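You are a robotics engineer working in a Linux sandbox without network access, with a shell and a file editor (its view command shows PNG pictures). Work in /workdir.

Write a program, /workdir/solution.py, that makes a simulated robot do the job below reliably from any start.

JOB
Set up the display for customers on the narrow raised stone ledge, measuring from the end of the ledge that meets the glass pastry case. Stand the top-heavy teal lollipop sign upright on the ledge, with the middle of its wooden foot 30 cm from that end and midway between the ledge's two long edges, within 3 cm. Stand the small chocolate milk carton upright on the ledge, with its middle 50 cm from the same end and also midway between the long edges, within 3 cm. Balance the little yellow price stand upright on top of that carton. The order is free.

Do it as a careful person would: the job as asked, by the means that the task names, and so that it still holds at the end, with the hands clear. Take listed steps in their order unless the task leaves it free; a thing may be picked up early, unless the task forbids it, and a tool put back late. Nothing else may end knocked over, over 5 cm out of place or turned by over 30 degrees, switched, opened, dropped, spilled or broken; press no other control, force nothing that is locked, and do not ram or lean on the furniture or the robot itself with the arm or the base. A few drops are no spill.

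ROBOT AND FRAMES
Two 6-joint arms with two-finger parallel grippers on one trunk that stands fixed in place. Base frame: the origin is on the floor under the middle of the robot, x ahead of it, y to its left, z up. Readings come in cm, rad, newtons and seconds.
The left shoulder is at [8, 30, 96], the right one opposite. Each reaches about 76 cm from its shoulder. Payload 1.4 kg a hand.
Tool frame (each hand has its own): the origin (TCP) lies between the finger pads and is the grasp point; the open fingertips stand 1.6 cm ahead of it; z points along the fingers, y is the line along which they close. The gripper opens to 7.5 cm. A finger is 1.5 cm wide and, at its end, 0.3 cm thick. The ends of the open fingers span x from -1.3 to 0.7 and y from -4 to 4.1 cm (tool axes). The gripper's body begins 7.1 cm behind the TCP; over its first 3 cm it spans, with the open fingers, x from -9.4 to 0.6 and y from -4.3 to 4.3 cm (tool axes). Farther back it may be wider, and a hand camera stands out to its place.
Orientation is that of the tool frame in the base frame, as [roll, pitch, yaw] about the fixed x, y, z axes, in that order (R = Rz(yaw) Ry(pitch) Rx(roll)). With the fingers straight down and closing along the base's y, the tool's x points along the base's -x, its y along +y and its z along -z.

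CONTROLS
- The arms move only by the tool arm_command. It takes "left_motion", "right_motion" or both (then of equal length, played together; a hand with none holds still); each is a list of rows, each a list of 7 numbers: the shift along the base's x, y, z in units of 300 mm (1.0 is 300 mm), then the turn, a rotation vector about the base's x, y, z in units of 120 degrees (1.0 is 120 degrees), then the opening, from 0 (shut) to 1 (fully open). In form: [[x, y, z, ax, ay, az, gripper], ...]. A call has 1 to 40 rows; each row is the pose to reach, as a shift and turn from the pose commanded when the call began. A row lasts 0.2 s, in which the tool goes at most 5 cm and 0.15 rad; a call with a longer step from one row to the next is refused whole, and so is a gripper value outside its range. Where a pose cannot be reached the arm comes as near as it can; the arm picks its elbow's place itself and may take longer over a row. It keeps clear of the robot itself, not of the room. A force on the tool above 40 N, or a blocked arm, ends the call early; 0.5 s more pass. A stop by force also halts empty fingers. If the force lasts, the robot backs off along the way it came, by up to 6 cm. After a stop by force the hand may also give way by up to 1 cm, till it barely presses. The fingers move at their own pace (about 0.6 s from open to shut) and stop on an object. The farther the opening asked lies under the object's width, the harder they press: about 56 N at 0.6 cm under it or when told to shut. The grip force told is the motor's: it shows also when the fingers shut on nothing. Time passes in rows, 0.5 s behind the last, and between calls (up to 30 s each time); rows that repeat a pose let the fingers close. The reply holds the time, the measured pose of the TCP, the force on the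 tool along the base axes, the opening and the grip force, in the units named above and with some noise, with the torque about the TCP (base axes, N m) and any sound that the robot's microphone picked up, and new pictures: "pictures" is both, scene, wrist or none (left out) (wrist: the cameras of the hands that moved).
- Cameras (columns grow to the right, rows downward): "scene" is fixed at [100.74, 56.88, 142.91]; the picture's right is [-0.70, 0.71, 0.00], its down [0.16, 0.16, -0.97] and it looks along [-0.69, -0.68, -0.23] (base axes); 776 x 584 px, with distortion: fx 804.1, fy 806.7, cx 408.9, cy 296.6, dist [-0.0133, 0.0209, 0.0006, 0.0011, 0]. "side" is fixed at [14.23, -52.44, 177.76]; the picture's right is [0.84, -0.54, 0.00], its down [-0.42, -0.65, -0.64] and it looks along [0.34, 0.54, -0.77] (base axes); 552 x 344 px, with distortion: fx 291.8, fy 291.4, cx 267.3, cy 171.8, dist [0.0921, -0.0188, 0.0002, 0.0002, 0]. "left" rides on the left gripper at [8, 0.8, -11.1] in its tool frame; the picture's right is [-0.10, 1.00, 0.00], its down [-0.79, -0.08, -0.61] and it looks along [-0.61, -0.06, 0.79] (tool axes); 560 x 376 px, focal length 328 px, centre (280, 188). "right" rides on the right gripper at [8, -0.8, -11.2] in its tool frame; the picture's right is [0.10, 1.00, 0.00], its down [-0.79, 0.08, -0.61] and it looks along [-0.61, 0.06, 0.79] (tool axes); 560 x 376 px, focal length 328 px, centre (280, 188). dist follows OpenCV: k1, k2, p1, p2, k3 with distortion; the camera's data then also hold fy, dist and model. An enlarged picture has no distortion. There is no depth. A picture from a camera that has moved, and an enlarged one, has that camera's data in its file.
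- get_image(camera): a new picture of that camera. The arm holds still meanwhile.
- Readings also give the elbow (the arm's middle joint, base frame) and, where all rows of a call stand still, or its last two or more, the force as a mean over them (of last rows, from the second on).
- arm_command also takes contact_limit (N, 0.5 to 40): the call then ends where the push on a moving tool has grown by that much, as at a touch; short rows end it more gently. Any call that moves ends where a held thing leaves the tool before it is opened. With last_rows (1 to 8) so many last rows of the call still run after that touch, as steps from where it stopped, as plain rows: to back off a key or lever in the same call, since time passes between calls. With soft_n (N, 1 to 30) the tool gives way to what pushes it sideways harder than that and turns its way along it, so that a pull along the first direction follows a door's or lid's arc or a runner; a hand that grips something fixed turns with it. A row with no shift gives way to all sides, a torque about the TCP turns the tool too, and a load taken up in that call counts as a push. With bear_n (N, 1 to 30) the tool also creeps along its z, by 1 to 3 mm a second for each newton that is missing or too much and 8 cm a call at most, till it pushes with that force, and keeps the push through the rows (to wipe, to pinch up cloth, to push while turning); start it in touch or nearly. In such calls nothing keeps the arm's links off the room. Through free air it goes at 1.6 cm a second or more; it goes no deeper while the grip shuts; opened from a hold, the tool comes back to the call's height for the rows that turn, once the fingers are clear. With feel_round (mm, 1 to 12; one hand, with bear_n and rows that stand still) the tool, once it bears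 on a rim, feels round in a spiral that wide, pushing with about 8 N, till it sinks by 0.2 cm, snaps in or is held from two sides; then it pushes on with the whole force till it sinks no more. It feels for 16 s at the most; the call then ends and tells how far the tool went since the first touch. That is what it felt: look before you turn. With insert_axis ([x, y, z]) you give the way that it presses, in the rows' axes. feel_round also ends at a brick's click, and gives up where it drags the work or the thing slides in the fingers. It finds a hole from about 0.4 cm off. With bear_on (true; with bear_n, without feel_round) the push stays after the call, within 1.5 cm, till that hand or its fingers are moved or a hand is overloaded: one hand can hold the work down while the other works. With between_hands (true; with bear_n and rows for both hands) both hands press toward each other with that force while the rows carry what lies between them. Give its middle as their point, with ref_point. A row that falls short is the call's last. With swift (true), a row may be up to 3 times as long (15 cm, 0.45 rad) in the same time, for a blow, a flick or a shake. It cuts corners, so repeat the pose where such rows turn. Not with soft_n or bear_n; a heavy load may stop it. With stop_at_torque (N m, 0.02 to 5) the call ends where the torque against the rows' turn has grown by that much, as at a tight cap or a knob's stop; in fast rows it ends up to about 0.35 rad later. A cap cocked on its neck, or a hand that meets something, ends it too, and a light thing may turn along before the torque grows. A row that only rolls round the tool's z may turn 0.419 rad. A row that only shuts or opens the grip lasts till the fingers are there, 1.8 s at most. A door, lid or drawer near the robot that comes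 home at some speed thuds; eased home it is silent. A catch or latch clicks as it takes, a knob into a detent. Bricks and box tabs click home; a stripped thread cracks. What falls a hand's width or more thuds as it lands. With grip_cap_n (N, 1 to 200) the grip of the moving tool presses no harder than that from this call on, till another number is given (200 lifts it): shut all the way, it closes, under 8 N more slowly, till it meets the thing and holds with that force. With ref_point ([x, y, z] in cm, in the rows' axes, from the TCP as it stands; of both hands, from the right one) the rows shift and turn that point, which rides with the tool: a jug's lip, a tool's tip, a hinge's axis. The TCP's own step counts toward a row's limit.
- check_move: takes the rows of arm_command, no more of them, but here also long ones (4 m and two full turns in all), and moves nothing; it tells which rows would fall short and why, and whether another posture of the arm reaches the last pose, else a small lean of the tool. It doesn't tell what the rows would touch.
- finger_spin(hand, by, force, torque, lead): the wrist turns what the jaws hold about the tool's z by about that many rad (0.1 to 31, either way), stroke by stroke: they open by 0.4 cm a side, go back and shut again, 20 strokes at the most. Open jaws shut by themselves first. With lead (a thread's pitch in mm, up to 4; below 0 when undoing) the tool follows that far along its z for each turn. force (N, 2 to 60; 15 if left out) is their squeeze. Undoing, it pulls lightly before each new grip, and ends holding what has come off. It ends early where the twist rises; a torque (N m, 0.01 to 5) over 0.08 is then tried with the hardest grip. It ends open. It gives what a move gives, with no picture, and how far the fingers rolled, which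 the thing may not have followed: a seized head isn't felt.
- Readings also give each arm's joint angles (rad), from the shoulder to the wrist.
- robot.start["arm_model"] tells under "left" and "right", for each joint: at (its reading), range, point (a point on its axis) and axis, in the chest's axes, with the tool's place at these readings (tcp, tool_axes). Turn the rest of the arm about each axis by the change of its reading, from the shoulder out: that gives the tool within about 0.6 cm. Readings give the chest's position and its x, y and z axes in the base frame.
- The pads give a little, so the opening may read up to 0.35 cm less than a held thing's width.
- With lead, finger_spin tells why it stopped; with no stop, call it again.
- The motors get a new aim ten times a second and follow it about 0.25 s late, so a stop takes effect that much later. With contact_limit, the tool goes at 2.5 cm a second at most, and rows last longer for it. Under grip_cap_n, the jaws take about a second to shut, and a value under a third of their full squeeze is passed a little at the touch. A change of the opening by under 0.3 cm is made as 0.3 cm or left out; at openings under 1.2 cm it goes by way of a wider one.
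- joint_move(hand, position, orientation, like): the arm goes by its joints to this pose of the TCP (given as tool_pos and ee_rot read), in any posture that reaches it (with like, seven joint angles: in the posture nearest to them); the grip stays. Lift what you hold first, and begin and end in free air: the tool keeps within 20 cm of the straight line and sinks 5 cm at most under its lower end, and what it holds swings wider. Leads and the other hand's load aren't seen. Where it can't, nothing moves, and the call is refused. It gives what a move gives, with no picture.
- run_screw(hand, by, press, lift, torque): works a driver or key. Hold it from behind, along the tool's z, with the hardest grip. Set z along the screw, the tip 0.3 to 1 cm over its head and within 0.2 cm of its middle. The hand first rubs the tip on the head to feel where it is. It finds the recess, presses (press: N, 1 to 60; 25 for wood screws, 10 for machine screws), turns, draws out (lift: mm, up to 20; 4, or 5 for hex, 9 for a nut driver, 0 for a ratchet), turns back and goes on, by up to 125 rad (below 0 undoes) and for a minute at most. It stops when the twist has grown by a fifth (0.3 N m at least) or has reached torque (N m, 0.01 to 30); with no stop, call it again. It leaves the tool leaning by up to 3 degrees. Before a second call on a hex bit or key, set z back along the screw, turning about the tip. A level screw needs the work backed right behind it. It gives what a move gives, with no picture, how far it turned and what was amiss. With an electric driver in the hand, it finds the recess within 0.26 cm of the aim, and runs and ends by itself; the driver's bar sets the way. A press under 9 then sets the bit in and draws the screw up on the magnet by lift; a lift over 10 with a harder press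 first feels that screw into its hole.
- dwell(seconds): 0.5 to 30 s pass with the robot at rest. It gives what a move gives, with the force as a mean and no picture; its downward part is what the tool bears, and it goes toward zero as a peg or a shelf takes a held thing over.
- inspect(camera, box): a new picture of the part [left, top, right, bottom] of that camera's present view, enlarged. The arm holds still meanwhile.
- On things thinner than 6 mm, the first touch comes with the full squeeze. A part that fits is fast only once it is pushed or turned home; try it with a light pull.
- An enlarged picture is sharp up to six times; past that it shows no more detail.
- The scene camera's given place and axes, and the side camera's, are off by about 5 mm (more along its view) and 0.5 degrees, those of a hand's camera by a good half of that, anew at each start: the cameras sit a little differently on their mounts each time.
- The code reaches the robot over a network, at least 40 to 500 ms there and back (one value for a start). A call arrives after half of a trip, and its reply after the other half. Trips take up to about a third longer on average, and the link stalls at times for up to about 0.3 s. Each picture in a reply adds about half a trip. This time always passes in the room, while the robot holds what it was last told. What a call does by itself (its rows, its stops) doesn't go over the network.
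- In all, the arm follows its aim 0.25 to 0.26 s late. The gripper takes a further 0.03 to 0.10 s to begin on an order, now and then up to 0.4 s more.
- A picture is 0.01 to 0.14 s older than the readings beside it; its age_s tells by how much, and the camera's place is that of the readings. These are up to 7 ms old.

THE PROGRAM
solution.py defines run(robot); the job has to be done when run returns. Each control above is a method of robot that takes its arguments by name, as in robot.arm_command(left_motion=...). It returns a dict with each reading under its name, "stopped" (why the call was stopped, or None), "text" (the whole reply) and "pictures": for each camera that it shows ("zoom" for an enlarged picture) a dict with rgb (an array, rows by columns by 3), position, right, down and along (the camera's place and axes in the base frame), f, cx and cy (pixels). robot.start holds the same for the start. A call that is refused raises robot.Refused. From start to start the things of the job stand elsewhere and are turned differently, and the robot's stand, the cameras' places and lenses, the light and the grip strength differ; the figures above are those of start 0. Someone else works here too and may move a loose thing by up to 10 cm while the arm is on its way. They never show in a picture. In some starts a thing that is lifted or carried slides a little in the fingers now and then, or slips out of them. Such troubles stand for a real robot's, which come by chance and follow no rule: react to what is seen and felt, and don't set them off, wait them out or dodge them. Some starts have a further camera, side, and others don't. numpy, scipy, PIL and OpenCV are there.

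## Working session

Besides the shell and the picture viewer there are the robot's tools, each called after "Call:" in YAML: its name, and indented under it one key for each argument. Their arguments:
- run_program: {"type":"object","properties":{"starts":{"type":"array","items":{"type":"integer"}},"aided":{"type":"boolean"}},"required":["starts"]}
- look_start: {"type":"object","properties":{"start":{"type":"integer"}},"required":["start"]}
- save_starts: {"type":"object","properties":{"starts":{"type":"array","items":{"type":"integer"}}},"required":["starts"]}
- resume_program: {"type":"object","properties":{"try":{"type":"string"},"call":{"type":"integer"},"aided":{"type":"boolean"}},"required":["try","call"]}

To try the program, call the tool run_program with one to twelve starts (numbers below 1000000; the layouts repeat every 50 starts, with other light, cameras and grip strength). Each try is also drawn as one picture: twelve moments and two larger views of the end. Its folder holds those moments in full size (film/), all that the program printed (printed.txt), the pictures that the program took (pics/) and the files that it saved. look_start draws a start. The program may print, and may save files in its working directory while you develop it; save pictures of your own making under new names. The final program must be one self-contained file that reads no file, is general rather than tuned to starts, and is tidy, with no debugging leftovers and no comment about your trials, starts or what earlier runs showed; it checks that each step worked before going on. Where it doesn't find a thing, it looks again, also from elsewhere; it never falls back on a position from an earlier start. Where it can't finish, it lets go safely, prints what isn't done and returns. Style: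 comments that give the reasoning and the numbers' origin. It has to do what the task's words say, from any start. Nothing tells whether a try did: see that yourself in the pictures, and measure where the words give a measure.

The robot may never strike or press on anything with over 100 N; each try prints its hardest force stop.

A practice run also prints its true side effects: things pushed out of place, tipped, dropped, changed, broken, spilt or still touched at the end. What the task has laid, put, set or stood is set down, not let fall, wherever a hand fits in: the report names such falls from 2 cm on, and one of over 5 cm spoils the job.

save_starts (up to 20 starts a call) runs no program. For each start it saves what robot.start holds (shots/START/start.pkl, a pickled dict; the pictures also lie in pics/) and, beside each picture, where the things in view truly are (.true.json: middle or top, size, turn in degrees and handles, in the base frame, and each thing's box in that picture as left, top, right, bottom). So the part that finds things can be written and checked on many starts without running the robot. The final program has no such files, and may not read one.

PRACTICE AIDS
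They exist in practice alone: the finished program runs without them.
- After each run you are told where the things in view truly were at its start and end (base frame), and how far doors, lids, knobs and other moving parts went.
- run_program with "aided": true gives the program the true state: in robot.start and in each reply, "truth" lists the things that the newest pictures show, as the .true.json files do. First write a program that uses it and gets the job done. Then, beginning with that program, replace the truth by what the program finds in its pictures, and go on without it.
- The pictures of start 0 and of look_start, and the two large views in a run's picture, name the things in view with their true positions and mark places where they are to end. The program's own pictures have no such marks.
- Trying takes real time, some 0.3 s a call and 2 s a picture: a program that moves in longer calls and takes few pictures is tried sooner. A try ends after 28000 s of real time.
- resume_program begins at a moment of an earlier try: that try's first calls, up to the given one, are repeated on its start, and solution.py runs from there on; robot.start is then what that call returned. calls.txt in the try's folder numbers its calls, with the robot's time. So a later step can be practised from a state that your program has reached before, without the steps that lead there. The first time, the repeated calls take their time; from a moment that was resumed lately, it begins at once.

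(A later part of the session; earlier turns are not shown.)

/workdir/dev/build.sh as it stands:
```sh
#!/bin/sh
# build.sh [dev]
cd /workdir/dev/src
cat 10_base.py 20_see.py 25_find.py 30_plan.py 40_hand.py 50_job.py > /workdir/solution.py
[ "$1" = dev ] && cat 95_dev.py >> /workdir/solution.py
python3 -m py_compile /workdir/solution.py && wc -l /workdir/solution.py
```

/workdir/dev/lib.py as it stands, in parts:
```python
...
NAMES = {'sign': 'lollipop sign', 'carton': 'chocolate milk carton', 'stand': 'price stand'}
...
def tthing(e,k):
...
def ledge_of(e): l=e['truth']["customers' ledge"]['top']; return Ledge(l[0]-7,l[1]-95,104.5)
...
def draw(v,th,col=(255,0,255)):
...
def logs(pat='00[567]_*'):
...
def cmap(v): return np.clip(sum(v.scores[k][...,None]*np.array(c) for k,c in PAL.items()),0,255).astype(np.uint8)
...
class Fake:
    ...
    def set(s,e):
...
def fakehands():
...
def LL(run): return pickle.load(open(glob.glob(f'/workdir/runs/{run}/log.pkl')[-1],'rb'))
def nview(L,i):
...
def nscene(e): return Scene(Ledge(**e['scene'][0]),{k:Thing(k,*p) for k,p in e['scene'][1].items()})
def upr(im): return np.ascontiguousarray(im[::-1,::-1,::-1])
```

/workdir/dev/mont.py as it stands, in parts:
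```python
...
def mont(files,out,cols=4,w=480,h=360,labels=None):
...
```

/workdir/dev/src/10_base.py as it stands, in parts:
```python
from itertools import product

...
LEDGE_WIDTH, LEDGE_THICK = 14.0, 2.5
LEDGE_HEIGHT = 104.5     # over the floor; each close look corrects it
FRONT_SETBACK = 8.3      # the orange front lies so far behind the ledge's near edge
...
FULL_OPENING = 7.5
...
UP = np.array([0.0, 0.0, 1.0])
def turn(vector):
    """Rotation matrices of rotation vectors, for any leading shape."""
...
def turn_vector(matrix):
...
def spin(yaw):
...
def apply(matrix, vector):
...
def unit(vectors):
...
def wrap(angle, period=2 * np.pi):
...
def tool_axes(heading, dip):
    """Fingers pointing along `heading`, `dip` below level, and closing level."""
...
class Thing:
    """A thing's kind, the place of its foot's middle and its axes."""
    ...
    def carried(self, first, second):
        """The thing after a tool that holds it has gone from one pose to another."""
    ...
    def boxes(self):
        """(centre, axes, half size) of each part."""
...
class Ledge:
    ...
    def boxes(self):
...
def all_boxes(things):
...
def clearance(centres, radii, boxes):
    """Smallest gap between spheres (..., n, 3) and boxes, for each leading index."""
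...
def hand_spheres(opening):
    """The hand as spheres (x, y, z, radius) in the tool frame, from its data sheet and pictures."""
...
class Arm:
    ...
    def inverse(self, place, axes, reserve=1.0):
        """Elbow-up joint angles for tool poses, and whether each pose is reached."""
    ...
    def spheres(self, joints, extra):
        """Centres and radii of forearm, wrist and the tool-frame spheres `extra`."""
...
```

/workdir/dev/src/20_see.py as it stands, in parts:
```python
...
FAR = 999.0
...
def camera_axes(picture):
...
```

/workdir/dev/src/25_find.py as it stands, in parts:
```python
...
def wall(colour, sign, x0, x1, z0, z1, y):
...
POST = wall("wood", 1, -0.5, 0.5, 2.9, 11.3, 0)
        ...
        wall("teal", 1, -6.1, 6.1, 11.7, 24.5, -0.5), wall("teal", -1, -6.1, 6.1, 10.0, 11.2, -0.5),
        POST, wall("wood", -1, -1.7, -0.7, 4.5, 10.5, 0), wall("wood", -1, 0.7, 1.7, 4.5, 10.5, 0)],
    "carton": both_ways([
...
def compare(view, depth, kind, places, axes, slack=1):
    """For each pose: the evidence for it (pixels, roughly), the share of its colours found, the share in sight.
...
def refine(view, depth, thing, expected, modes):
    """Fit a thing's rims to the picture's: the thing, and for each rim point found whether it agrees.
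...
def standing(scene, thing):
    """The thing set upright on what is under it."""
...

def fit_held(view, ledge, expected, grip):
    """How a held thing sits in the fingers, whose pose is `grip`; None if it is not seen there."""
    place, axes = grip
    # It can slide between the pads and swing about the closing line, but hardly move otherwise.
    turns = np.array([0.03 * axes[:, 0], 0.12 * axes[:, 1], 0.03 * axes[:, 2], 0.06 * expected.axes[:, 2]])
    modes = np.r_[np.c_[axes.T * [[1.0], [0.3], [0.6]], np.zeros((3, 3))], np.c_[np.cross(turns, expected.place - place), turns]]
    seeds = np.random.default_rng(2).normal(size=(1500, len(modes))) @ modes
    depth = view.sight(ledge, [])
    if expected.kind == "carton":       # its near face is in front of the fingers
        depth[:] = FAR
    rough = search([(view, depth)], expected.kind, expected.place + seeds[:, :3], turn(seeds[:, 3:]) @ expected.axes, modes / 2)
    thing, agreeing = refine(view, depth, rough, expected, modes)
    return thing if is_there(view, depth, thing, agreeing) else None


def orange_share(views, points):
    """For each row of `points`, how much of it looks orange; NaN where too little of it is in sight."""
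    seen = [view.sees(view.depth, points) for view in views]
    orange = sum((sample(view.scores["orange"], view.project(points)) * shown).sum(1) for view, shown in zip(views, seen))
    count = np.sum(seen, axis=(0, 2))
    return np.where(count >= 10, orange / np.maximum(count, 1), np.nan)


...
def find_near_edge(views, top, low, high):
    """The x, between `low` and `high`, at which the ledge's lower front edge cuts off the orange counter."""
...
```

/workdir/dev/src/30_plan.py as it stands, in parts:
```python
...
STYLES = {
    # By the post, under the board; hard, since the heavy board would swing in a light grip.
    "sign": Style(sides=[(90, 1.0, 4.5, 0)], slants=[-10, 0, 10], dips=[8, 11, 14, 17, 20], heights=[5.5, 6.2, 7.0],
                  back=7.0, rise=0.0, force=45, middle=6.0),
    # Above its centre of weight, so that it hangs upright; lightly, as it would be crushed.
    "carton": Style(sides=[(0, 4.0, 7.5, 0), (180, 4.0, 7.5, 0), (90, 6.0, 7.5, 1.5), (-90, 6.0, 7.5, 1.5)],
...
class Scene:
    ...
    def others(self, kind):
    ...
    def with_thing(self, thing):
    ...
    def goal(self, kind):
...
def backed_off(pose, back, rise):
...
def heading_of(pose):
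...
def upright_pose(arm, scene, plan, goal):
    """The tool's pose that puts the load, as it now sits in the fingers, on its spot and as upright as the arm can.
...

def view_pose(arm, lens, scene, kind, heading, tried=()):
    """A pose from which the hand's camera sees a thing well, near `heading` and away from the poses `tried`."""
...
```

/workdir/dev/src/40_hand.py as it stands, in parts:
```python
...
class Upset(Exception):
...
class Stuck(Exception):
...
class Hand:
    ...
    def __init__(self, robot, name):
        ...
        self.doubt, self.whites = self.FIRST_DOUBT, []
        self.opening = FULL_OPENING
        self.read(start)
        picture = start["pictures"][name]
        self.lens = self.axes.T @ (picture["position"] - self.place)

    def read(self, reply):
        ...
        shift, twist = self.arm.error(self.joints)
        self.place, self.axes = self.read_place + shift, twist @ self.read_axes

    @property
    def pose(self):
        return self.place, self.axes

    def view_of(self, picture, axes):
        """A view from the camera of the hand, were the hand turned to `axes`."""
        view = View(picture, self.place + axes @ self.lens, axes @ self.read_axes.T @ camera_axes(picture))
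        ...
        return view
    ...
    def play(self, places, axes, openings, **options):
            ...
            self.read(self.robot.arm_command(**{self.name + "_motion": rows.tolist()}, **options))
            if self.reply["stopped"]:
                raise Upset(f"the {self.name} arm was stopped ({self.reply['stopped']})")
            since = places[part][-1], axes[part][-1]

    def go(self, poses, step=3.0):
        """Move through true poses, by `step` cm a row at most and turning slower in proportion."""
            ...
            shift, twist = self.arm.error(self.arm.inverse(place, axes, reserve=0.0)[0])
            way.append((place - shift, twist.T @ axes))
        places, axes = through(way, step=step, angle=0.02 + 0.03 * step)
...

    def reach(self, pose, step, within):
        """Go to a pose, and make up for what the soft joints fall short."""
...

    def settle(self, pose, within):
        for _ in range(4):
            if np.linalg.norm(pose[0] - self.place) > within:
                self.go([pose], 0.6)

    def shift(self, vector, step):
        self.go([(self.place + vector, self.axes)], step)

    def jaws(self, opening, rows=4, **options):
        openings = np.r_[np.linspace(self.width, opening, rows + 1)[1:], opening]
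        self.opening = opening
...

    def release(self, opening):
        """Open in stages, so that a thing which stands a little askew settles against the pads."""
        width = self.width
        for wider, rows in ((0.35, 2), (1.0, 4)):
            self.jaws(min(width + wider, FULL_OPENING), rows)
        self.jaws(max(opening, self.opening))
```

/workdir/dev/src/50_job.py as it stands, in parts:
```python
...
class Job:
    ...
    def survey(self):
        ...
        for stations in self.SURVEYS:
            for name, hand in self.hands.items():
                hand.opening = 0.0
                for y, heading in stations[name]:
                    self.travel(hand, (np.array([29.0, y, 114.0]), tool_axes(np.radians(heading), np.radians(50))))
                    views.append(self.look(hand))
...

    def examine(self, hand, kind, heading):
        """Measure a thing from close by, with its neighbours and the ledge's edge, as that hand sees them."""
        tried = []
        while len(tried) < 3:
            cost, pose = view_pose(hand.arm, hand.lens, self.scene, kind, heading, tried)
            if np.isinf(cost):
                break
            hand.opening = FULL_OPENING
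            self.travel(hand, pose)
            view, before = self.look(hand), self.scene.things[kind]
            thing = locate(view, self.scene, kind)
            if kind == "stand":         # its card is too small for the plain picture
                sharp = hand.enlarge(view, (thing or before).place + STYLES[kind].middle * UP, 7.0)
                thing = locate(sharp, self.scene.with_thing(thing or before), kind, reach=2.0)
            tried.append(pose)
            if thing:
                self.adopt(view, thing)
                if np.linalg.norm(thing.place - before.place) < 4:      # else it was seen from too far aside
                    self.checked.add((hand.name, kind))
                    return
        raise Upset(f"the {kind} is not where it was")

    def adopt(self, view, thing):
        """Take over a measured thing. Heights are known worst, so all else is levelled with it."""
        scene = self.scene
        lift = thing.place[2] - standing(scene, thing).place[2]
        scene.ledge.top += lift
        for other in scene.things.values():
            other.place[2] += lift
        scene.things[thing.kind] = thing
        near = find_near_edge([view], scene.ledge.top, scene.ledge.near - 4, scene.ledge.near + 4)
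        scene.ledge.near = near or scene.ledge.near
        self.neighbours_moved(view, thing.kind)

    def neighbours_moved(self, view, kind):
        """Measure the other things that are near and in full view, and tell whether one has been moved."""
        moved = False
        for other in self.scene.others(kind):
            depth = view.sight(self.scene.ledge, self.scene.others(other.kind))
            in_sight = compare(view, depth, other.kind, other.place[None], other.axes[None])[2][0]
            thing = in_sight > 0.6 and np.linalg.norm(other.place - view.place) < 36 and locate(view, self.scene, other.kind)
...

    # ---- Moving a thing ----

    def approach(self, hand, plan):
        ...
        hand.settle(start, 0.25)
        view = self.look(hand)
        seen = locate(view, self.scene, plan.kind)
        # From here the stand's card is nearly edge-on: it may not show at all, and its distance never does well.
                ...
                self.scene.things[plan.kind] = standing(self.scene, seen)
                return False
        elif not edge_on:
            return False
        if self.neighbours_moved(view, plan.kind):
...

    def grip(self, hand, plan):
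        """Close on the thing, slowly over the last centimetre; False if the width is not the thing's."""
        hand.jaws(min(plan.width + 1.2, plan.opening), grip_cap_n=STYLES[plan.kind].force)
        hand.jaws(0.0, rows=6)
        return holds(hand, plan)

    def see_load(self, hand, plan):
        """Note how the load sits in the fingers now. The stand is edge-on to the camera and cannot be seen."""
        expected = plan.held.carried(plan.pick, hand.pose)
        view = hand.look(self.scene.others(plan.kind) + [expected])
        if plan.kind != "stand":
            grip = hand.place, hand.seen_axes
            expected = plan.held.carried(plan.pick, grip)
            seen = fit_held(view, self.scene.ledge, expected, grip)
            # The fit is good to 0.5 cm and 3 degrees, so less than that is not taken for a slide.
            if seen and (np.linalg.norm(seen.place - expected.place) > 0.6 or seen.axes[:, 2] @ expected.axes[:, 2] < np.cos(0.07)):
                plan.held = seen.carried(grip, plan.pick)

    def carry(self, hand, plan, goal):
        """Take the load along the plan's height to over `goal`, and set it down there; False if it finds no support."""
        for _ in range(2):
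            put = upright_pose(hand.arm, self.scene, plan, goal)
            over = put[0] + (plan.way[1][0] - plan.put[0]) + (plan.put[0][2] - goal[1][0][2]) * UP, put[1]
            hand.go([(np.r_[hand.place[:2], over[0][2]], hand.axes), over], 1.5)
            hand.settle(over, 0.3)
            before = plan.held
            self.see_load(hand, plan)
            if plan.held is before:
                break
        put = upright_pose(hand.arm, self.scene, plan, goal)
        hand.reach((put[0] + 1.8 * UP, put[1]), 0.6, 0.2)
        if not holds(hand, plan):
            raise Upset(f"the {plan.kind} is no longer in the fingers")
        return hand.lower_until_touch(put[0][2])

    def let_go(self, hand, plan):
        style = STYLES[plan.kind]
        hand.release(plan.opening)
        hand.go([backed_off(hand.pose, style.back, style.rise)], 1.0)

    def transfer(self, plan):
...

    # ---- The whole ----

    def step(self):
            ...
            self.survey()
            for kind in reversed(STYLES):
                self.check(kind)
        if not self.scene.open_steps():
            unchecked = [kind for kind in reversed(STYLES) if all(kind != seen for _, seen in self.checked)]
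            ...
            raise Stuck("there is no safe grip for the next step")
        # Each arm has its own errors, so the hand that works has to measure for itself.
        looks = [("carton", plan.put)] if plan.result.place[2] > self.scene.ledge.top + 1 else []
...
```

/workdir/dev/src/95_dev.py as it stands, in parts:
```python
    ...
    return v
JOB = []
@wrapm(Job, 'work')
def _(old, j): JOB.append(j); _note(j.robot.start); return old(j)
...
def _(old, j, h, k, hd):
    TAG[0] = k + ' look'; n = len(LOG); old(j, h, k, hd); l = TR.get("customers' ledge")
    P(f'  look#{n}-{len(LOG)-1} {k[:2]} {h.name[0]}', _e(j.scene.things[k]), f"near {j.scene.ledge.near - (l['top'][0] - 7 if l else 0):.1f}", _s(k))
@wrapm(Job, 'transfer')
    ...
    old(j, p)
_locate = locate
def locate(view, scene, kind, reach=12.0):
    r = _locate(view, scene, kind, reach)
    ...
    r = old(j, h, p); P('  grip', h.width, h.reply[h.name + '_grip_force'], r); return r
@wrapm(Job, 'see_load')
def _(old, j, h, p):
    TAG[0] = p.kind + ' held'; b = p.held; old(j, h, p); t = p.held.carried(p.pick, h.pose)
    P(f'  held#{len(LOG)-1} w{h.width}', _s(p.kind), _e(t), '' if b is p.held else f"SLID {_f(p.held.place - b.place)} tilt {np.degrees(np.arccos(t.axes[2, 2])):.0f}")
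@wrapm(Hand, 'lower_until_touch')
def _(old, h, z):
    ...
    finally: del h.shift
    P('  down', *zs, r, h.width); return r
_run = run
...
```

View /workdir/dev/m1.png

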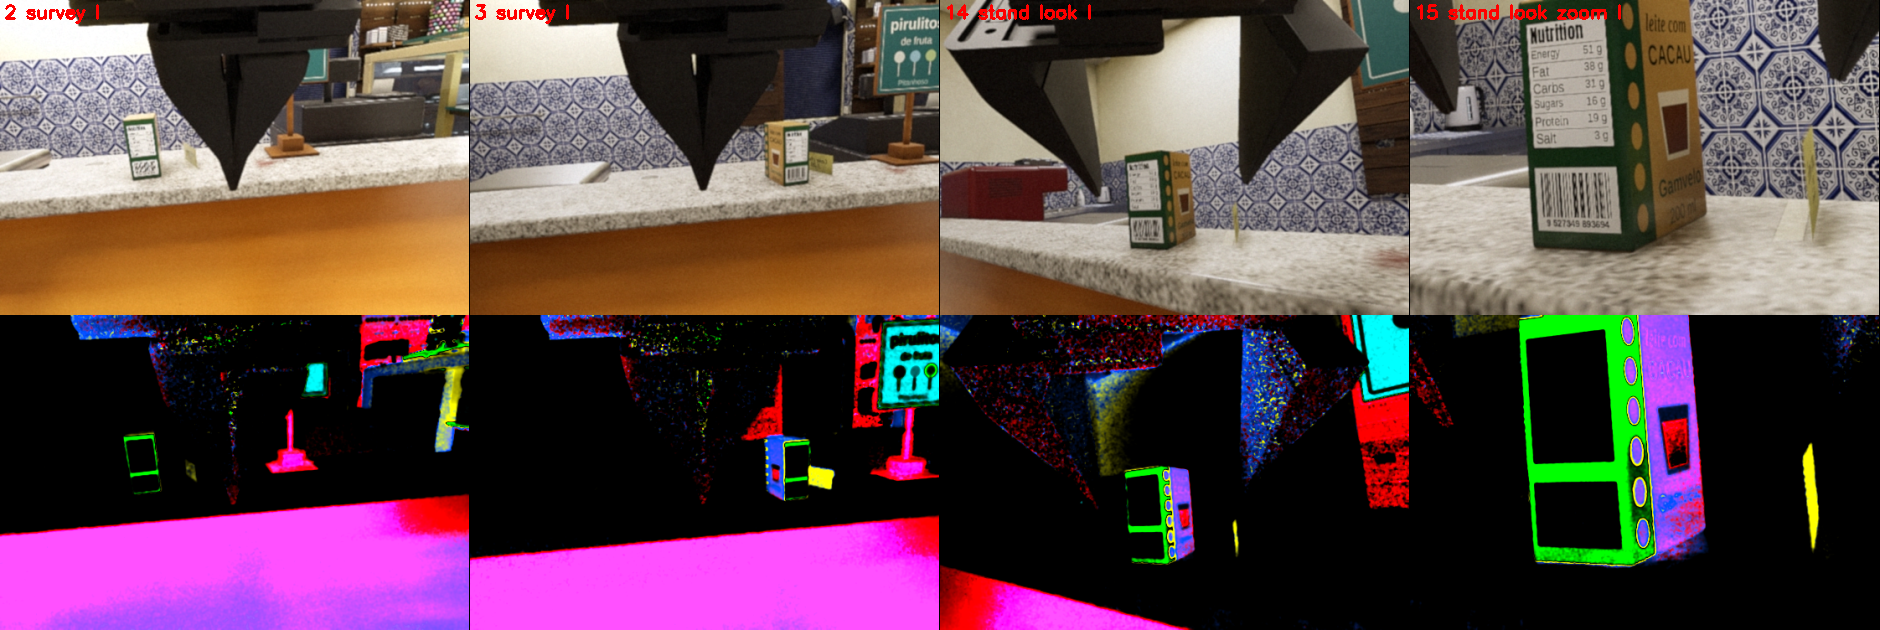

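```bash
cd /workdir/dev/src; python3 - <<'EOF'
def sub(f,*pairs):
    s=open(f).read()
    for a,b in pairs:
        assert a in s,(f,a); s=s.replace(a,b)
    open(f,'w').write(s)
def cut(f,a,b,new):
    s=open(f).read(); i=s.index(a); j=s.index(b,i) if b else len(s); open(f,'w').write(s[:i]+new+s[j:])
sub('10_base.py',("LEDGE_HEIGHT = 104.5     # over the floor; each close look corrects it","LEDGE_HEIGHT = 104.5     # over the floor"))
sub('25_find.py',('''        POST, wall("wood", -1''','''        ("wood", 1, (-6.2, -0.5, 11.3), (0, 0.65, 0), (12.4, 0, 0)),        # the board's underside
        POST, wall("wood", -1'''),
('''[[1.0], [0.3], [0.6]]''','''[[2.0], [0.3], [0.8]]'''),
('''normal(size=(1500, len(modes))) @ modes''','''normal(size=(3000, len(modes))) @ modes'''),
('''turn(seeds[:, 3:]) @ expected.axes, modes / 2)''','''turn(seeds[:, 3:]) @ expected.axes, modes / 2.5)'''))
cut('30_plan.py','def view_pose',None,'''def view_pose(hand, scene, kind, heading, tried=()):
    """Cost and pose of the best close view of a thing: near `heading`, and away from the poses `tried`."""
    thing, ledge, arm = scene.things[kind], scene.ledge, hand.arm
    target = thing.place + STYLES[kind].middle * UP
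    # The fingers dip further than the line of sight, so that the thing shows under or between their tips.
    grid = np.meshgrid(np.radians(np.arange(-80, 81, 10.0)), [23, 27, 31], np.radians([10, 15, 20, 25]), np.radians([22, 28, 34]))
    headings, distances, slopes, further = (values.ravel() for values in grid)
    sight = tool_axes(headings, slopes)[:, :, 2] * distances[:, None]
    axes = tool_axes(headings, slopes + further)
    places = target - sight - apply(axes, hand.lens * [1, 0, 1])
    joints, reached = arm.inverse(places, axes)
    gap = clearance(*arm.spheres(joints, hand_spheres(FULL_OPENING)), ledge.boxes() + all_boxes(scene.things.values()) + [arm.other])
    cost = 2 * np.abs(wrap(headings - heading)) + (distances - 23) / 5 + 6 * np.abs(slopes - 0.31) + 3 * np.abs(further - 0.49)
    # Nothing should reach into the cone of sight.
    share = np.linspace(0.1, 0.6, 8)
    cost += 2 * np.maximum(0, -clearance(target - share[:, None] * sight[:, None], 3.5 * (1 - share), all_boxes(scene.others(kind))))
    # Some 12 cm of the ledge's lower front edge should be in the picture, which spans 0.85 by 0.57 focal lengths each way.
    edge = [ledge.near, target[1], ledge.top - LEDGE_THICK] + np.outer(np.arange(-24, 25, 4), [0, 1, 0])
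    edge = (edge - (target - sight)[:, None]) @ axes @ hand.lens_axes
    cost += 3 * ((np.abs(edge[..., :2]) < edge[..., 2:] * [0.75, 0.47]).all(-1).sum(1) < 3)
    if kind == "stand":     # edge-on the card has no area, and face-on its turn hardly shows
        facing = np.abs(np.sin(headings - thing.yaw))
        cost += 8 * (facing < 0.5) + 1.5 * (facing > 0.93)
    for place, _ in tried:
        cost += 10 * (np.linalg.norm(places - place, axis=1) < 5)
    cost[~reached | (gap < 2.5)] = np.inf
    best = cost.argmin()
    return cost[best], (places[best], axes[best])
''')
sub('40_hand.py',('''        self.opening = FULL_OPENING
        self.read(start)
''','''        self.opening, self.offset = FULL_OPENING, np.zeros(3)
        self.read(start)
        self.aim = self.read_place, self.read_axes
'''),
('''        self.lens = self.axes.T @ (picture["position"] - self.place)
''','''        self.lens, self.lens_axes = self.axes.T @ (picture["position"] - self.place), self.axes.T @ camera_axes(picture)
'''),
('''self.read_place + shift, twist''','''self.read_place + shift + self.offset, twist'''),
('''way.append((place - shift, twist.T @ axes))''','''way.append((place - shift - self.offset, twist.T @ axes))'''),
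('''            if self.reply["stopped"]:
                raise Upset(f"the {self.name} arm was stopped ({self.reply['stopped']})")
''','''            if self.reply["stopped"]:
                self.aim = self.read_place, self.read_axes
                raise Upset(f"the {self.name} arm {self.reply['stopped']}")
            self.aim = self.aim[0] + places[part][-1] - since[0], axes[part][-1] @ since[1].T @ self.aim[1]
'''),
('''    def view_of(''','''    @property
    def lead(self):
        """How far the command has run ahead of the tool since `aim` was last set to the reading."""
        return self.aim[0] - self.read_place

    def view_of('''))
cut('40_hand.py','    def reach(','    def shift(','''    def settle(self, pose, within):
        """Make up for what the soft joints fall short of a pose, but do not push on against anything."""
        lead = self.lead
        for attempt in range(4):
            miss = pose[0] - self.place
            if np.linalg.norm(miss) < within or np.linalg.norm(self.lead - lead) > 1.2:
                break
            self.go([(self.place + miss / max(1.0, np.linalg.norm(miss) / 1.2), self.axes if attempt else pose[1])], 0.6)

''')
cut('40_hand.py','    def release(',None,'''    def release(self, opening):
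        """Open in stages, so that a thing which stands a little askew settles against the pads."""
        # First take back what the command leads by beyond the friction, or the freed hand would jump there.
        twist = turn_vector(self.aim[1] @ self.read_axes.T)
        shift, twist = np.clip(self.lead, -0.8, 0.8) - self.lead, np.clip(twist, -0.04, 0.04) - twist
        if shift.any() or twist.any():
            self.go([(self.place + shift, turn(twist) @ self.axes)], 0.6)
        width = self.width
        for wider, rows in ((0.35, 2), (1.0, 4)):
            self.jaws(min(width + wider, FULL_OPENING), rows)
        self.jaws(max(opening, self.opening))
''')
sub('50_job.py',('''            for name, hand in self.hands.items():
                hand.opening = 0.0
''','''            for name, hand in self.hands.items():
                self.park(hand)
                hand.opening = 0.0
'''))
cut('50_job.py','    def examine(','    # ---- Moving a thing','''    def examine(self, hand, kind, heading):
        """Measure a thing from close by, from another side if need be."""
        tried = []
        while len(tried) < 4:
            cost, pose = view_pose(hand, self.scene, kind, heading, tried)
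            if np.isinf(cost):
                break
            hand.opening = FULL_OPENING
            self.travel(hand, pose)
            view, before = self.look(hand), self.scene.things[kind]
            thing = locate(view, self.scene, kind)
            if kind == "stand":         # its card is too small for the plain picture
                sharp = hand.enlarge(view, (thing or before).place + STYLES[kind].middle * UP, 7.0)
                thing = locate(sharp, self.scene.with_thing(thing or before), kind, reach=2.0)
            tried.append(pose)
            if thing:
                # A thing seen far aside, or a card seen nearly edge-on, only tells where to look next.
                self.scene.things[kind] = standing(self.scene, thing)
                facing = kind != "stand" or abs(unit(thing.place - view.place) @ thing.axes[:, 1]) > 0.3
                if facing and np.linalg.norm(thing.place - before.place) < 4:
                    self.anchor(hand, view, thing)
                    self.checked.add((hand.name, kind))
                    return
        raise Upset(f"the {kind} is not where it was")

    def anchor(self, hand, view, thing):
        """Each arm's readings are off in their own way, so both go by the ledge: by its top and its near edge."""
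        ledge = self.scene.ledge
        shift = standing(self.scene, thing).place - thing.place
        near = find_near_edge([view], ledge.top - shift[2], ledge.near - 4, ledge.near + 4)
        shift[0] = ledge.near - (near or ledge.near)
        self.scene.things[thing.kind] = Thing(thing.kind, thing.place + shift, thing.axes)
        hand.offset = hand.offset + shift
        hand.read(hand.reply)

    def check(self, kind):
        """Examine a thing with the hand that gets the better view of it."""
        def cost(hand):
            return view_pose(hand, self.scene, kind, 0.0)[0] + np.linalg.norm(hand.place - self.scene.things[kind].place) / 20
        self.examine(min(self.hands.values(), key=cost), kind, 0.0)

''')
cut('50_job.py','        view = self.look(hand)\n        seen = locate','    def grip(','''        seen = locate(self.look(hand), self.scene, plan.kind)
        # From here the stand's card is nearly edge-on: it may not show at all, and its distance never does well.
        edge_on = plan.kind == "stand"
        if seen:
            along, across, _ = spin(-heading_of(plan.pick)) @ (seen.place - thing.place)
            if abs(across) > 1.3 or abs(along) > (4.5 if edge_on else 2.0):
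                self.scene.things[plan.kind] = standing(self.scene, seen)
                return False
        elif not edge_on:
            return False
        hand.go([plan.pick], 1.0)
        hand.settle(plan.pick, 0.12)
        return True

''')
cut('50_job.py','    def grip(','    # ---- The whole','''    def grip(self, hand, plan):
        """Close on the thing, slowly over the last centimetre; False if the width is not the thing's."""
        hand.aim = hand.read_place, hand.read_axes
        hand.jaws(min(plan.width + 1.2, plan.opening), grip_cap_n=STYLES[plan.kind].force)
        hand.jaws(0.0, rows=6)
        return holds(hand, plan)

    def load_slid(self, hand, plan):
        """Look how the load sits in the fingers, and tell whether that has changed."""
        expected = plan.held.carried(plan.pick, hand.pose)
        view = hand.look(self.scene.others(plan.kind) + [expected])
        if plan.kind == "stand":        # it is edge-on to the camera, and rights itself on being set down
            return False
        grip = hand.place, hand.seen_axes
        expected = plan.held.carried(plan.pick, grip)
        seen = fit_held(view, self.scene.ledge, expected, grip)
        # The fit is good to about 0.7 cm and 4 degrees, so less than that is not taken for a slide.
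        slid = seen and (np.linalg.norm(seen.place - expected.place) > 0.9 or seen.axes[:, 2] @ expected.axes[:, 2] < np.cos(0.09))
        if slid:
            plan.held = seen.carried(grip, plan.pick)
        return bool(slid)

    def carry(self, hand, plan, goal):
        """Take the load at the plan's height to over `goal` and set it down there; False if it finds no support."""
        for _ in range(3):
            put = upright_pose(hand.arm, self.scene, plan, goal)
            over = put[0] + plan.way[1][0] - np.r_[plan.put[0][:2], goal[1][0][2]], put[1]
            hand.go([(np.r_[hand.place[:2], over[0][2]], hand.axes), over], 1.5)
            if not self.load_slid(hand, plan):
                break
        hover = put[0] + 1.8 * UP, put[1]
        hand.go([hover], 0.6)
        hand.settle(hover, 0.2)
        if not holds(hand, plan):
            raise Upset("it left the fingers")
        return hand.lower_until_touch(put[0][2])

    def let_go(self, hand, plan):
        """Open and back straight out, also if a stop cuts that short once."""
        style = STYLES[plan.kind]
        clear = backed_off(hand.pose, style.back, style.rise)
        for _ in range(2):
            with suppress(Upset):
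                hand.release(plan.opening)
                return hand.go([clear], 1.0)
        raise Stuck(f"the {hand.name} hand does not come free")

    def transfer(self, plan):
        hand, kind = self.hands[plan.hand], plan.kind
        self.checked = set()
        if not self.approach(hand, plan):
            return
        source = self.scene.things[kind], plan.pick
        unloaded = hand.arm.bias, hand.doubt
        try:
            if self.grip(hand, plan):
                hand.doubt = hand.doubt + Hand.SAG * (kind != "stand")
                hand.go([plan.way[0]], 0.8)
                hand.settle(plan.way[0], 0.4)
                self.load_slid(hand, plan)
                if not self.carry(hand, plan, (plan.result, plan.put)):
                    print(f"Nothing is under the {kind}; taking it back.")
                    self.carry(hand, plan, source)
                self.scene.things[kind] = standing(self.scene, plan.held.carried(plan.pick, hand.pose))
        except Upset as upset:
            print(f"While moving the {kind}: {upset}.")
            self.scene.things[kind] = standing(self.scene, plan.held.carried(plan.pick, hand.pose))
            if holds(hand, plan):
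                hand.lower_until_touch(self.scene.ledge.top + plan.pick[0][2] - plan.held.place[2])
        finally:
            self.let_go(hand, plan)
            hand.arm.bias, hand.doubt = unloaded
            hand.read(hand.reply)
        self.examine(hand, kind, heading_of(hand.pose))

''')
sub('50_job.py',('''            for kind in reversed(STYLES):
                self.check(kind)
''','''            for kind in ("carton", "stand", "sign"):
                self.check(kind)
'''))
cut('50_job.py',"        # Each arm has its own errors, so","        return False\n\n    def work",'''        # The hand that works measures for itself what stands near either end of the way, and the thing last.
        looks = {other.kind: 0.0 for other in self.scene.others(plan.kind)
                 if min(np.linalg.norm((other.place - place)[:2]) for place, _ in (plan.pick, plan.put)) < 12}
        looks[plan.kind] = heading_of(plan.pick)
        if all((plan.hand, kind) in self.checked for kind in looks):
            self.transfer(plan)
        else:
            for kind, heading in looks.items():
                if (plan.hand, kind) not in self.checked or kind == plan.kind:
                    self.examine(self.hands[plan.hand], kind, heading)
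''')
sub('10_base.py',("from itertools import product","from contextlib import suppress\nfrom itertools import product"))
sub('95_dev.py',("'see_load'","'load_slid'"),("b = p.held; old(j, h, p);","b = p.held; r = old(j, h, p);"),
("tilt {np.degrees(np.arccos(t.axes[2, 2])):.0f}\")","tilt {np.degrees(np.arccos(t.axes[2, 2])):.0f}\", 'lead', _f(h.lead), 'NOFIT' * (p.kind != 'stand' and FIT[0] is None)); return r"),
("P('  down', *zs, r, h.width)","P('  down', *zs, r, h.width, 'lead', _f(h.lead), _f(np.degrees(turn_vector(h.aim[1] @ h.read_axes.T))))"),
("_locate = locate\n","FIT = [None]; _fit = fit_held\ndef fit_held(*a): FIT[0] = _fit(*a); return FIT[0]\n_locate = locate\n"),
("f\"near {j.scene.ledge.near - (l['top'][0] - 7 if l else 0):.1f}\"","'off', _f(h.offset), 'noedge' * (EDGE[0] is None)"),
("JOB = []\n","JOB = []; EDGE = [None]; _edge = find_near_edge\ndef find_near_edge(*a): EDGE[0] = _edge(*a); return EDGE[0]\n"))
EOF
cd ..; ./build.sh dev; cat > t15.py <<'EOF'
from lib import *
# held fits on logged pictures
ims=[];lab=[]
for run,i in eval(sys.argv[1]):
    L=LL(run); e=L[i]; v=nview(L,i); k=e['tag'].split()[0]; S=nscene(e); t=S.things[k]
    j=max(j for j in range(i) if L[j]['tag']==k+' pre'); A=L[j]['axes']; hd=np.arctan2(A[1,2],A[0,2]); h=L[j]['place'][2]-t.place[2]-{'sign':0,'carton':3}[k]
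    pick=(t.place+h*UP,A); g=(e['place'],e['axes']); ex=t.carried(pick,g); r=fit_held(v,S.ledge,ex,g); T=e['truth'][NAMES[k]]
    print(run,i,r and ((r.place-ex.place).round(1),np.degrees(np.arccos(r.axes[2,2])).round(),(r.place+r.axes[:,2]*{'sign':12.45,'carton':4.25}[k]-T['centre']).round(1)),T['tilt'])
    ims.append(upr(draw(v,r))); lab.append(f'{run} {i}')
mont(ims,'m1.png',min(4,len(ims)),470,316,lab)
EOF
python3 t15.py "[('010_start100',9),('010_start100',10),('010_start101',21),('010_start101',30)]"
```

```text
1411 /workdir/solution.py
010_start100 9 (array([-0.4, -0.1,  0.4]), np.float64(2.0), array([-1. , -0.3,  1. ])) 0
010_start100 10 None 8
010_start101 21 (array([0.2, 0.3, 0.6]), np.float64(1.0), array([1. , 0.1, 0.4])) 0
010_start101 30 (array([0.1, 0.2, 0.4]), np.float64(2.0), array([-1.3, -0.4,  0.5])) 1
```

View /workdir/dev/m1.png

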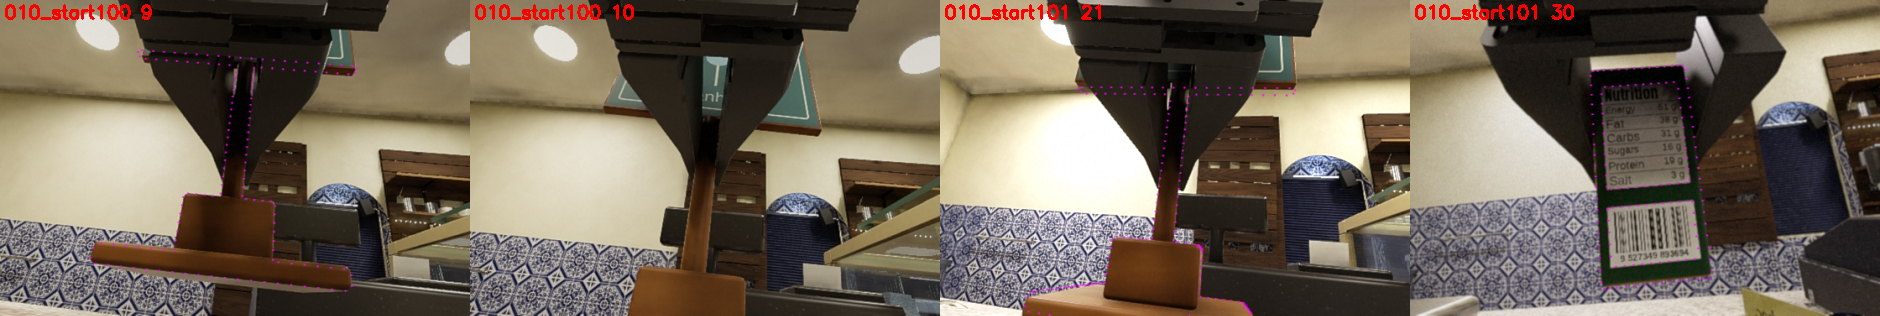

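```bash
cd /workdir/dev; cat > t16.py <<'EOF'
from lib import *
run,i='010_start100',10
L=LL(run); e=L[i]; v=nview(L,i); k='sign'; S=nscene(e); t=S.things[k]
A=L[8]['axes']; pick=(t.place+5.5*UP,A); g=(e['place'],e['axes']); ex=t.carried(pick,g)
_is=is_there; keep=[]
def is_there(view,depth,thing,ag):
    print(np.ravel(compare(view,depth,k,thing.place[None],thing.axes[None])),len(ag),ag.mean(),thing.place-ex.place,np.degrees(turn_vector(thing.axes@ex.axes.T))); keep.append((thing,depth)); return True
_s=search
def search(*a): r=_s(*a); print('rough',r.place-ex.place,np.degrees(turn_vector(r.axes@ex.axes.T)),np.ravel(compare(v,a[0][0][1],k,r.place[None],r.axes[None]))); keep.append((r,None)); return r
fit_held(v,S.ledge,ex,g); d=keep[1][1]
cv2.imwrite('m1.png',np.hstack([upr(draw(v,keep[0][0])),upr(draw(v,keep[1][0])),upr((cmap(v)*(0.3+0.7*(d>100))[...,None]).astype(np.uint8))]))
EOF
python3 t16.py
```

```text
Traceback (most recent call last):
  File "/workdir/dev/t16.py", line 10, in <module>
    fit_held(v,S.ledge,ex,g); d=keep[1][1]
                                ~~~~^^^
IndexError: list index out of range
```

View /workdir/dev/m1.png

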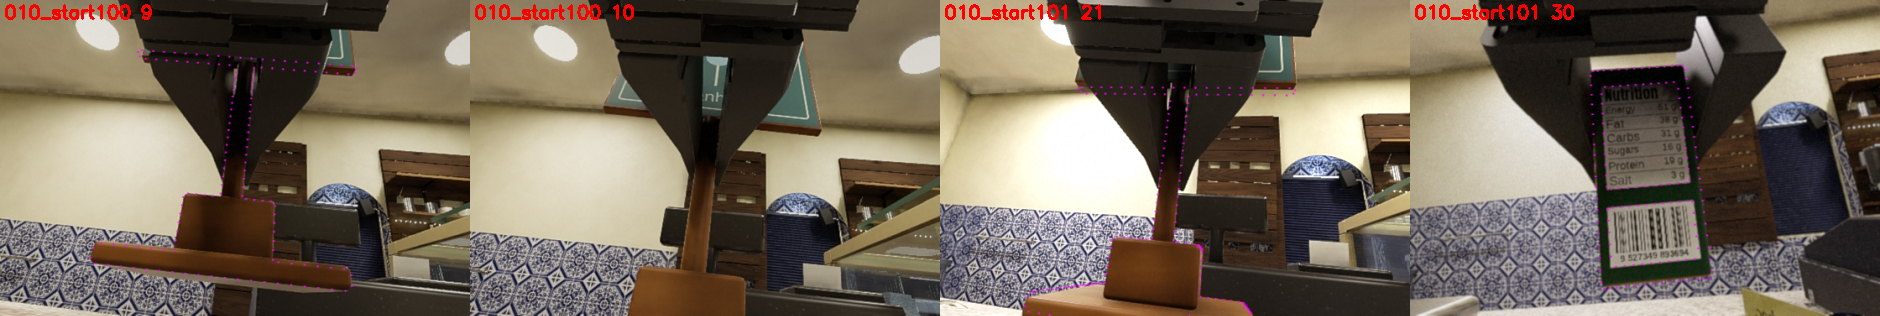

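```bash
cd /workdir/dev; sed -i 's/^fit_held(v,S.ledge,ex,g); d/import lib; lib.search=search; lib.is_there=is_there; fit_held(v,S.ledge,ex,g); d/' t16.py; python3 t16.py
```

```text
rough [-1.88 -0.31 -2.4 ] [-2.03 11.72  0.71] [8277.35    0.86    0.37]
[7600.42    0.87    0.34] 48 0.8958333333333334 [-1.22 -0.14 -2.6 ] [-0.14  8.82  1.93]
```

View /workdir/dev/m1.png

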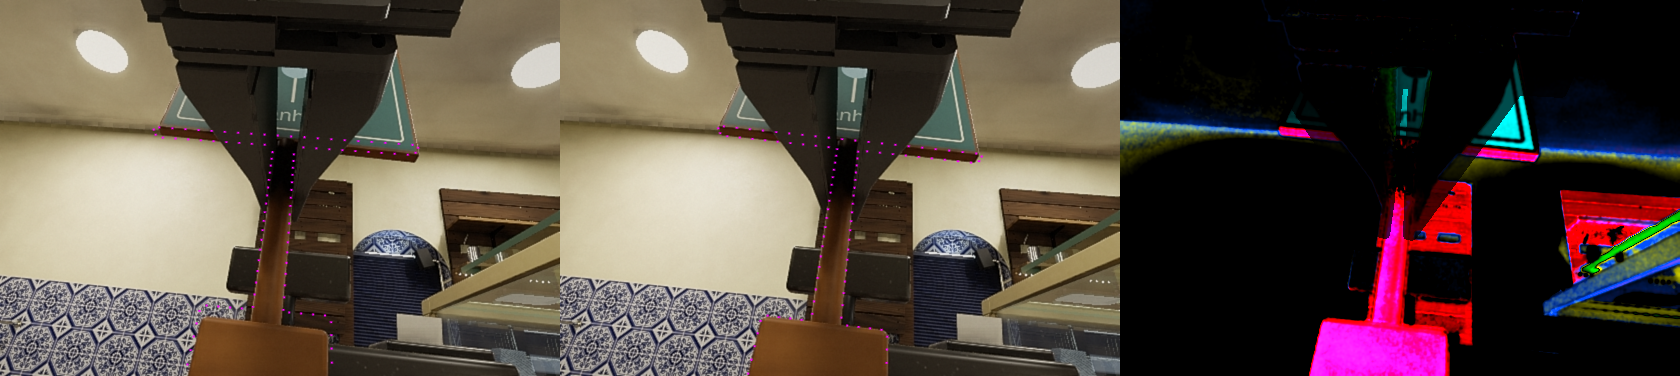

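```bash
cd /workdir/dev; cat > t16.py <<'EOF'
from lib import *
import lib
run,i='010_start100',10
L=LL(run); e=L[i]; v=nview(L,i); k='sign'; S=nscene(e); t=S.things[k]; rng=np.random.default_rng(0)
_is=is_there; keep=[]
def is_there(view,depth,thing,ag):
    print('->',np.ravel(compare(view,depth,k,thing.place[None],thing.axes[None])),len(ag),ag.mean().round(2),thing.place-ex.place,np.degrees(turn_vector(thing.axes@ex.axes.T)),_is(view,depth,thing,ag)); keep.append((thing,depth)); return True
_s=search
def search(*a): r=_s(*a); print(r.place-ex.place,np.degrees(turn_vector(r.axes@ex.axes.T)),end=' '); keep.append((r,None)); return r
lib.search=search; lib.is_there=is_there
for n in range(10):
    A=L[8]['axes']; pick=(t.place+5.5*UP+rng.normal(size=3)*[.3,.1,.3],A); g=(e['place'],e['axes']); ex=t.carried(pick,g); fit_held(v,S.ledge,ex,g)
EOF
python3 t16.py
```

```text
[ 3.7  -0.15 -0.56] [ -2.77 -27.59   1.48] -> [-1449.8      0.45     0.63] 7 1.0 [-0.25 -0.17 -0.06] [-0.18  1.4  -0.06] False
[-3.82 -0.35 -2.77] [-0.63 19.7  -1.15] -> [7376.43    0.87    0.33] 49 0.86 [-1.03 -0.17 -2.46] [-0.13  8.24  1.86] True
[ 3.86  0.06 -1.04] [ -1.54 -34.28   3.83] -> [-1966.97     0.43     0.6 ] 3 0.33 [-0.02  0.   -0.  ] [ 0.01 -0.07 -0.01] False
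[ 2.31 -0.02 -0.62] [  1.27 -26.94  -7.7 ] -> [-2001.65     0.42     0.6 ] 5 0.8 [ 0.1  -0.15  0.01] [-0.12 -0.15 -0.16] False
[ 3.07 -0.02 -0.98] [ -3.7  -29.4    6.58] -> [-2724.27     0.39     0.59] 5 0.8 [ 0.19 -0.06 -0.14] [-0.13  0.07 -0.09] False
[-2.33 -0.26 -2.58] [-1.43 13.97  1.61] -> [7097.1     0.86    0.32] 49 0.71 [-1.02 -0.11 -2.63] [-0.02  7.42  1.74] True
[-2.42 -0.35 -2.4 ] [-3.25 11.53 -1.37] -> [3492.03    0.62    0.44] 17 0.71 [-0.65 -0.02 -1.51] [ 0.21  1.33 -0.13] True
[-2.3  -0.46 -2.38] [-2.95 15.54  1.33] -> [7655.98    0.87    0.34] 48 0.92 [-0.89 -0.22 -2.49] [-0.22  9.07  2.04] True
[-1.83 -0.38 -2.56] [-3.19 13.46 -0.6 ] -> [7656.86    0.87    0.34] 48 0.92 [-1.01 -0.14 -2.82] [-0.19  9.07  2.  ] True
[-2.36 -0.14 -2.35] [ 0.38 13.73  3.38] -> [7068.69    0.86    0.32] 47 0.7 [-1.06 -0.1  -2.46] [0.   7.32 1.71] True
```

```bash
cd /workdir/dev; cat > ed.py <<'EOF'
import os; os.chdir('/workdir/dev/src')
def sub(f,*pairs):
    s=open(f).read()
    for a,b in pairs:
        assert a in s,(f,a); s=s.replace(a,b)
    open(f,'w').write(s)
def cut(f,a,b,new):
    s=open(f).read(); i=s.index(a); j=s.index(b,i) if b else len(s); open(f,'w').write(s[:i]+new+s[j:])
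EOF
python3 - <<'EOF'
from ed import *
cut('25_find.py','def fit_held','def orange_share','''def fit_held(view, ledge, expected, grip):
    """How a held thing sits in the fingers, whose pose is `grip`; None if it is not seen there."""
    place, axes = grip
    # It can slide down between the pads and swing about the closing line, but hardly move otherwise.
    closing, ahead = axes[:, 1], unit(axes[:, 2] * [1, 1, 0])
    shifts = np.array([-2.0 * UP, 0.8 * ahead, 0.3 * closing])
    turns = np.array([0.12 * closing, 0.03 * ahead, 0.07 * UP])
    modes = np.r_[np.c_[shifts, 0 * shifts], np.c_[np.cross(turns, expected.place - place), turns]]
    seeds = np.array(list(product(np.arange(-0.5, 2.5, 0.25), (-1, 0, 1), (-1, 0, 1), np.arange(-3, 3.1, 0.6)))) @ modes[:4]
    places, tilts = expected.place + seeds[:, :3], turn(seeds[:, 3:]) @ expected.axes
    depth = view.sight(ledge, [])
    if expected.kind == "carton":       # its near face is in front of the fingers
        depth[:] = FAR
    evidence, found, _ = compare(view, depth, expected.kind, places, tilts, 2)
    # So near the lens, area misleads; the rims decide among the likeliest poses.
    fits = [refine(view, depth, Thing(expected.kind, places[i], tilts[i]), expected, modes)
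            for i in np.argsort(-evidence * found ** 4)[:16:2]]
    thing, agreeing = max(fits, key=lambda fit: fit[1].sum())
    return thing if is_there(view, depth, thing, agreeing) else None


''')
EOF
cat > t16.py <<'EOF'
from lib import *
rng=np.random.default_rng(0); t0=time.time()
L=LL('010_start100'); e=L[10]; v=nview(L,10); S=nscene(e); t=S.things['sign']
for n in range(8):
    A=L[8]['axes']; pick=(t.place+5.5*UP+rng.normal(size=3)*[.3,.1,.3],A); g=(e['place'],e['axes']); ex=t.carried(pick,g); r=fit_held(v,S.ledge,ex,g); print(r and (r.place.round(1),np.degrees(turn_vector(r.axes@ex.axes.T)).round()))
print(time.time()-t0); R=[]
for run,L,W in logs():
    F,H=fakehands(); led=ledge_of(L[3]); load_=None
    for i,e in enumerate(L):
        if 'zoom' in e['tag']: continue
        F.set(e); h=H[e['hand']]; h.read(F.r); k=e['tag'].split()[0]; held=re.search('(sign|carton) (lifted|over)',e['tag'])
        if held and 'lifted' in e['tag']: saved=h.arm.bias,h.doubt; h.doubt=h.doubt+Hand.SAG
        if re.search('(sign|carton) after',e['tag']): h.arm.bias,h.doubt=saved; h.read(F.r)
        v=h.look([tthing(e,o)[0] for o in NAMES if NAMES[o] in e['truth']])
        if e['tag'].endswith(' at'): t=tthing(e,k)[0]; A=h.axes; Y=min([t.axes[:,0],-t.axes[:,0],t.axes[:,1],-t.axes[:,1]],key=lambda a:-a@A[:,1]); C=turn(np.cross(Y,A[:,1])); p=A.T@C@(t.place-h.place); p[1]=0; load_=p,A.T@C@t.axes
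        if held:
            ex=Thing(k,h.place+h.seen_axes@load_[0],h.seen_axes@load_[1]); r=fit_held(v,led,ex,(h.place,h.seen_axes)); t,tilt=tthing(e,k)
            if r is None: print(run,i,k,'none'); continue
            c=r.place+r.axes[:,2]*{'sign':12.45,'carton':4.25}[k]-e['truth'][NAMES[k]]['centre']; tl=np.degrees(np.arccos(r.axes[2,2]))
            R.append(np.r_[k=='sign',c,tl-tilt,np.degrees(wrap(r.yaw-t.yaw,np.pi))])
            if tilt>4 or tl>4: print(run,i,k,tilt,tl.round(),(r.place-ex.place).round(1))
R=np.array(R)
for s in(0,1): print(np.percentile(R[R[:,0]==s,1:],[0,10,50,90,100],axis=0))
EOF
python3 t16.py
```

```text
(array([ 51.2, -28.9, 105.8]), array([-0.,  8.,  2.]))
(array([ 51.2, -28.9, 105.8]), array([-0.,  7.,  2.]))
(array([ 50.8, -29. , 105.7]), array([-0.,  9.,  2.]))
(array([ 51.6, -28.8, 105.9]), array([0., 6., 1.]))
(array([ 51.6, -28.8, 105.9]), array([0., 6., 1.]))
(array([ 51.4, -28.8, 105.9]), array([0., 7., 2.]))
(array([ 50.8, -29. , 105.7]), array([-0.,  9.,  2.]))
(array([ 50.8, -29. , 105.7]), array([-0.,  9.,  2.]))
0.9597725868225098
005_start4 16 carton 2 4.0 [-0.3  0.4  0.2]
006_start0 7 sign 6 6.0 [-0.7  0.2  0.5]
006_start0 8 sign 4 4.0 [-0.6  0.2  0.6]
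006_start1 15 carton 3 5.0 [-1.3  0.1  0.4]
006_start1 21 carton 3 4.0 [-0.5  0.6  0.5]
006_start12 15 carton 7 6.0 [-0.   0.2 -1.2]
006_start3 7 sign 6 6.0 [-0.6 -0.2  0.7]
006_start3 18 carton 6 5.0 [-0.1 -0.1  0.7]
006_start3 24 carton 8 8.0 [-0.   0.2 -0.2]
006_start3 25 carton 8 8.0 [ 0.   0.2 -0.2]
006_start3 31 carton 5 5.0 [ 0.2  0.2 -0.2]
006_start3 32 carton 7 8.0 [ 0.1  0.1 -0.2]
007_start50 7 sign 5 6.0 [-1.1 -0.3 -1. ]
007_start50 8 sign 4 4.0 [-1.2 -0.4 -1.1]
007_start50 23 carton 3 4.0 [ 0.3 -0.2 -0.2]
007_start50 24 carton 3 6.0 [ 0.5  0.  -0.2]
007_start53 7 sign 6 6.0 [-0.9  0.2  0.7]
007_start53 23 carton 4 6.0 [-0.3 -0.   0.9]
007_start53 24 carton 3 6.0 [-0.3 -0.   0.9]
007_start56 7 sign 2 5.0 [ 0.8 -0.1  0.6]
007_start56 14 carton 8 7.0 [ 0.5 -0.  -0.6]
007_start56 15 carton 11 10.0 [ 0.6 -0.1 -0.8]
[[-1.79 -0.99 -0.43 -0.94 -2.6 ]
 [-1.49 -0.5  -0.25 -0.73 -1.01]
 [-0.31 -0.01  0.21  0.55  0.24]
 [ 0.7   0.67  0.65  2.36  1.73]
 [ 1.32  0.88  0.9   2.97  2.74]]
[[-1.21 -0.87 -0.05 -0.82 -6.61]
 [-1.11 -0.76  0.09 -0.58 -1.34]
 [-0.61 -0.39  0.38  0.39  0.71]
 [ 0.73 -0.1   0.75  1.95  3.01]
 [ 0.98  0.56  0.9   2.95  4.02]]
```

```bash
cd /workdir/dev; ./build.sh dev
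```

```text
1417 /workdir/solution.py
```

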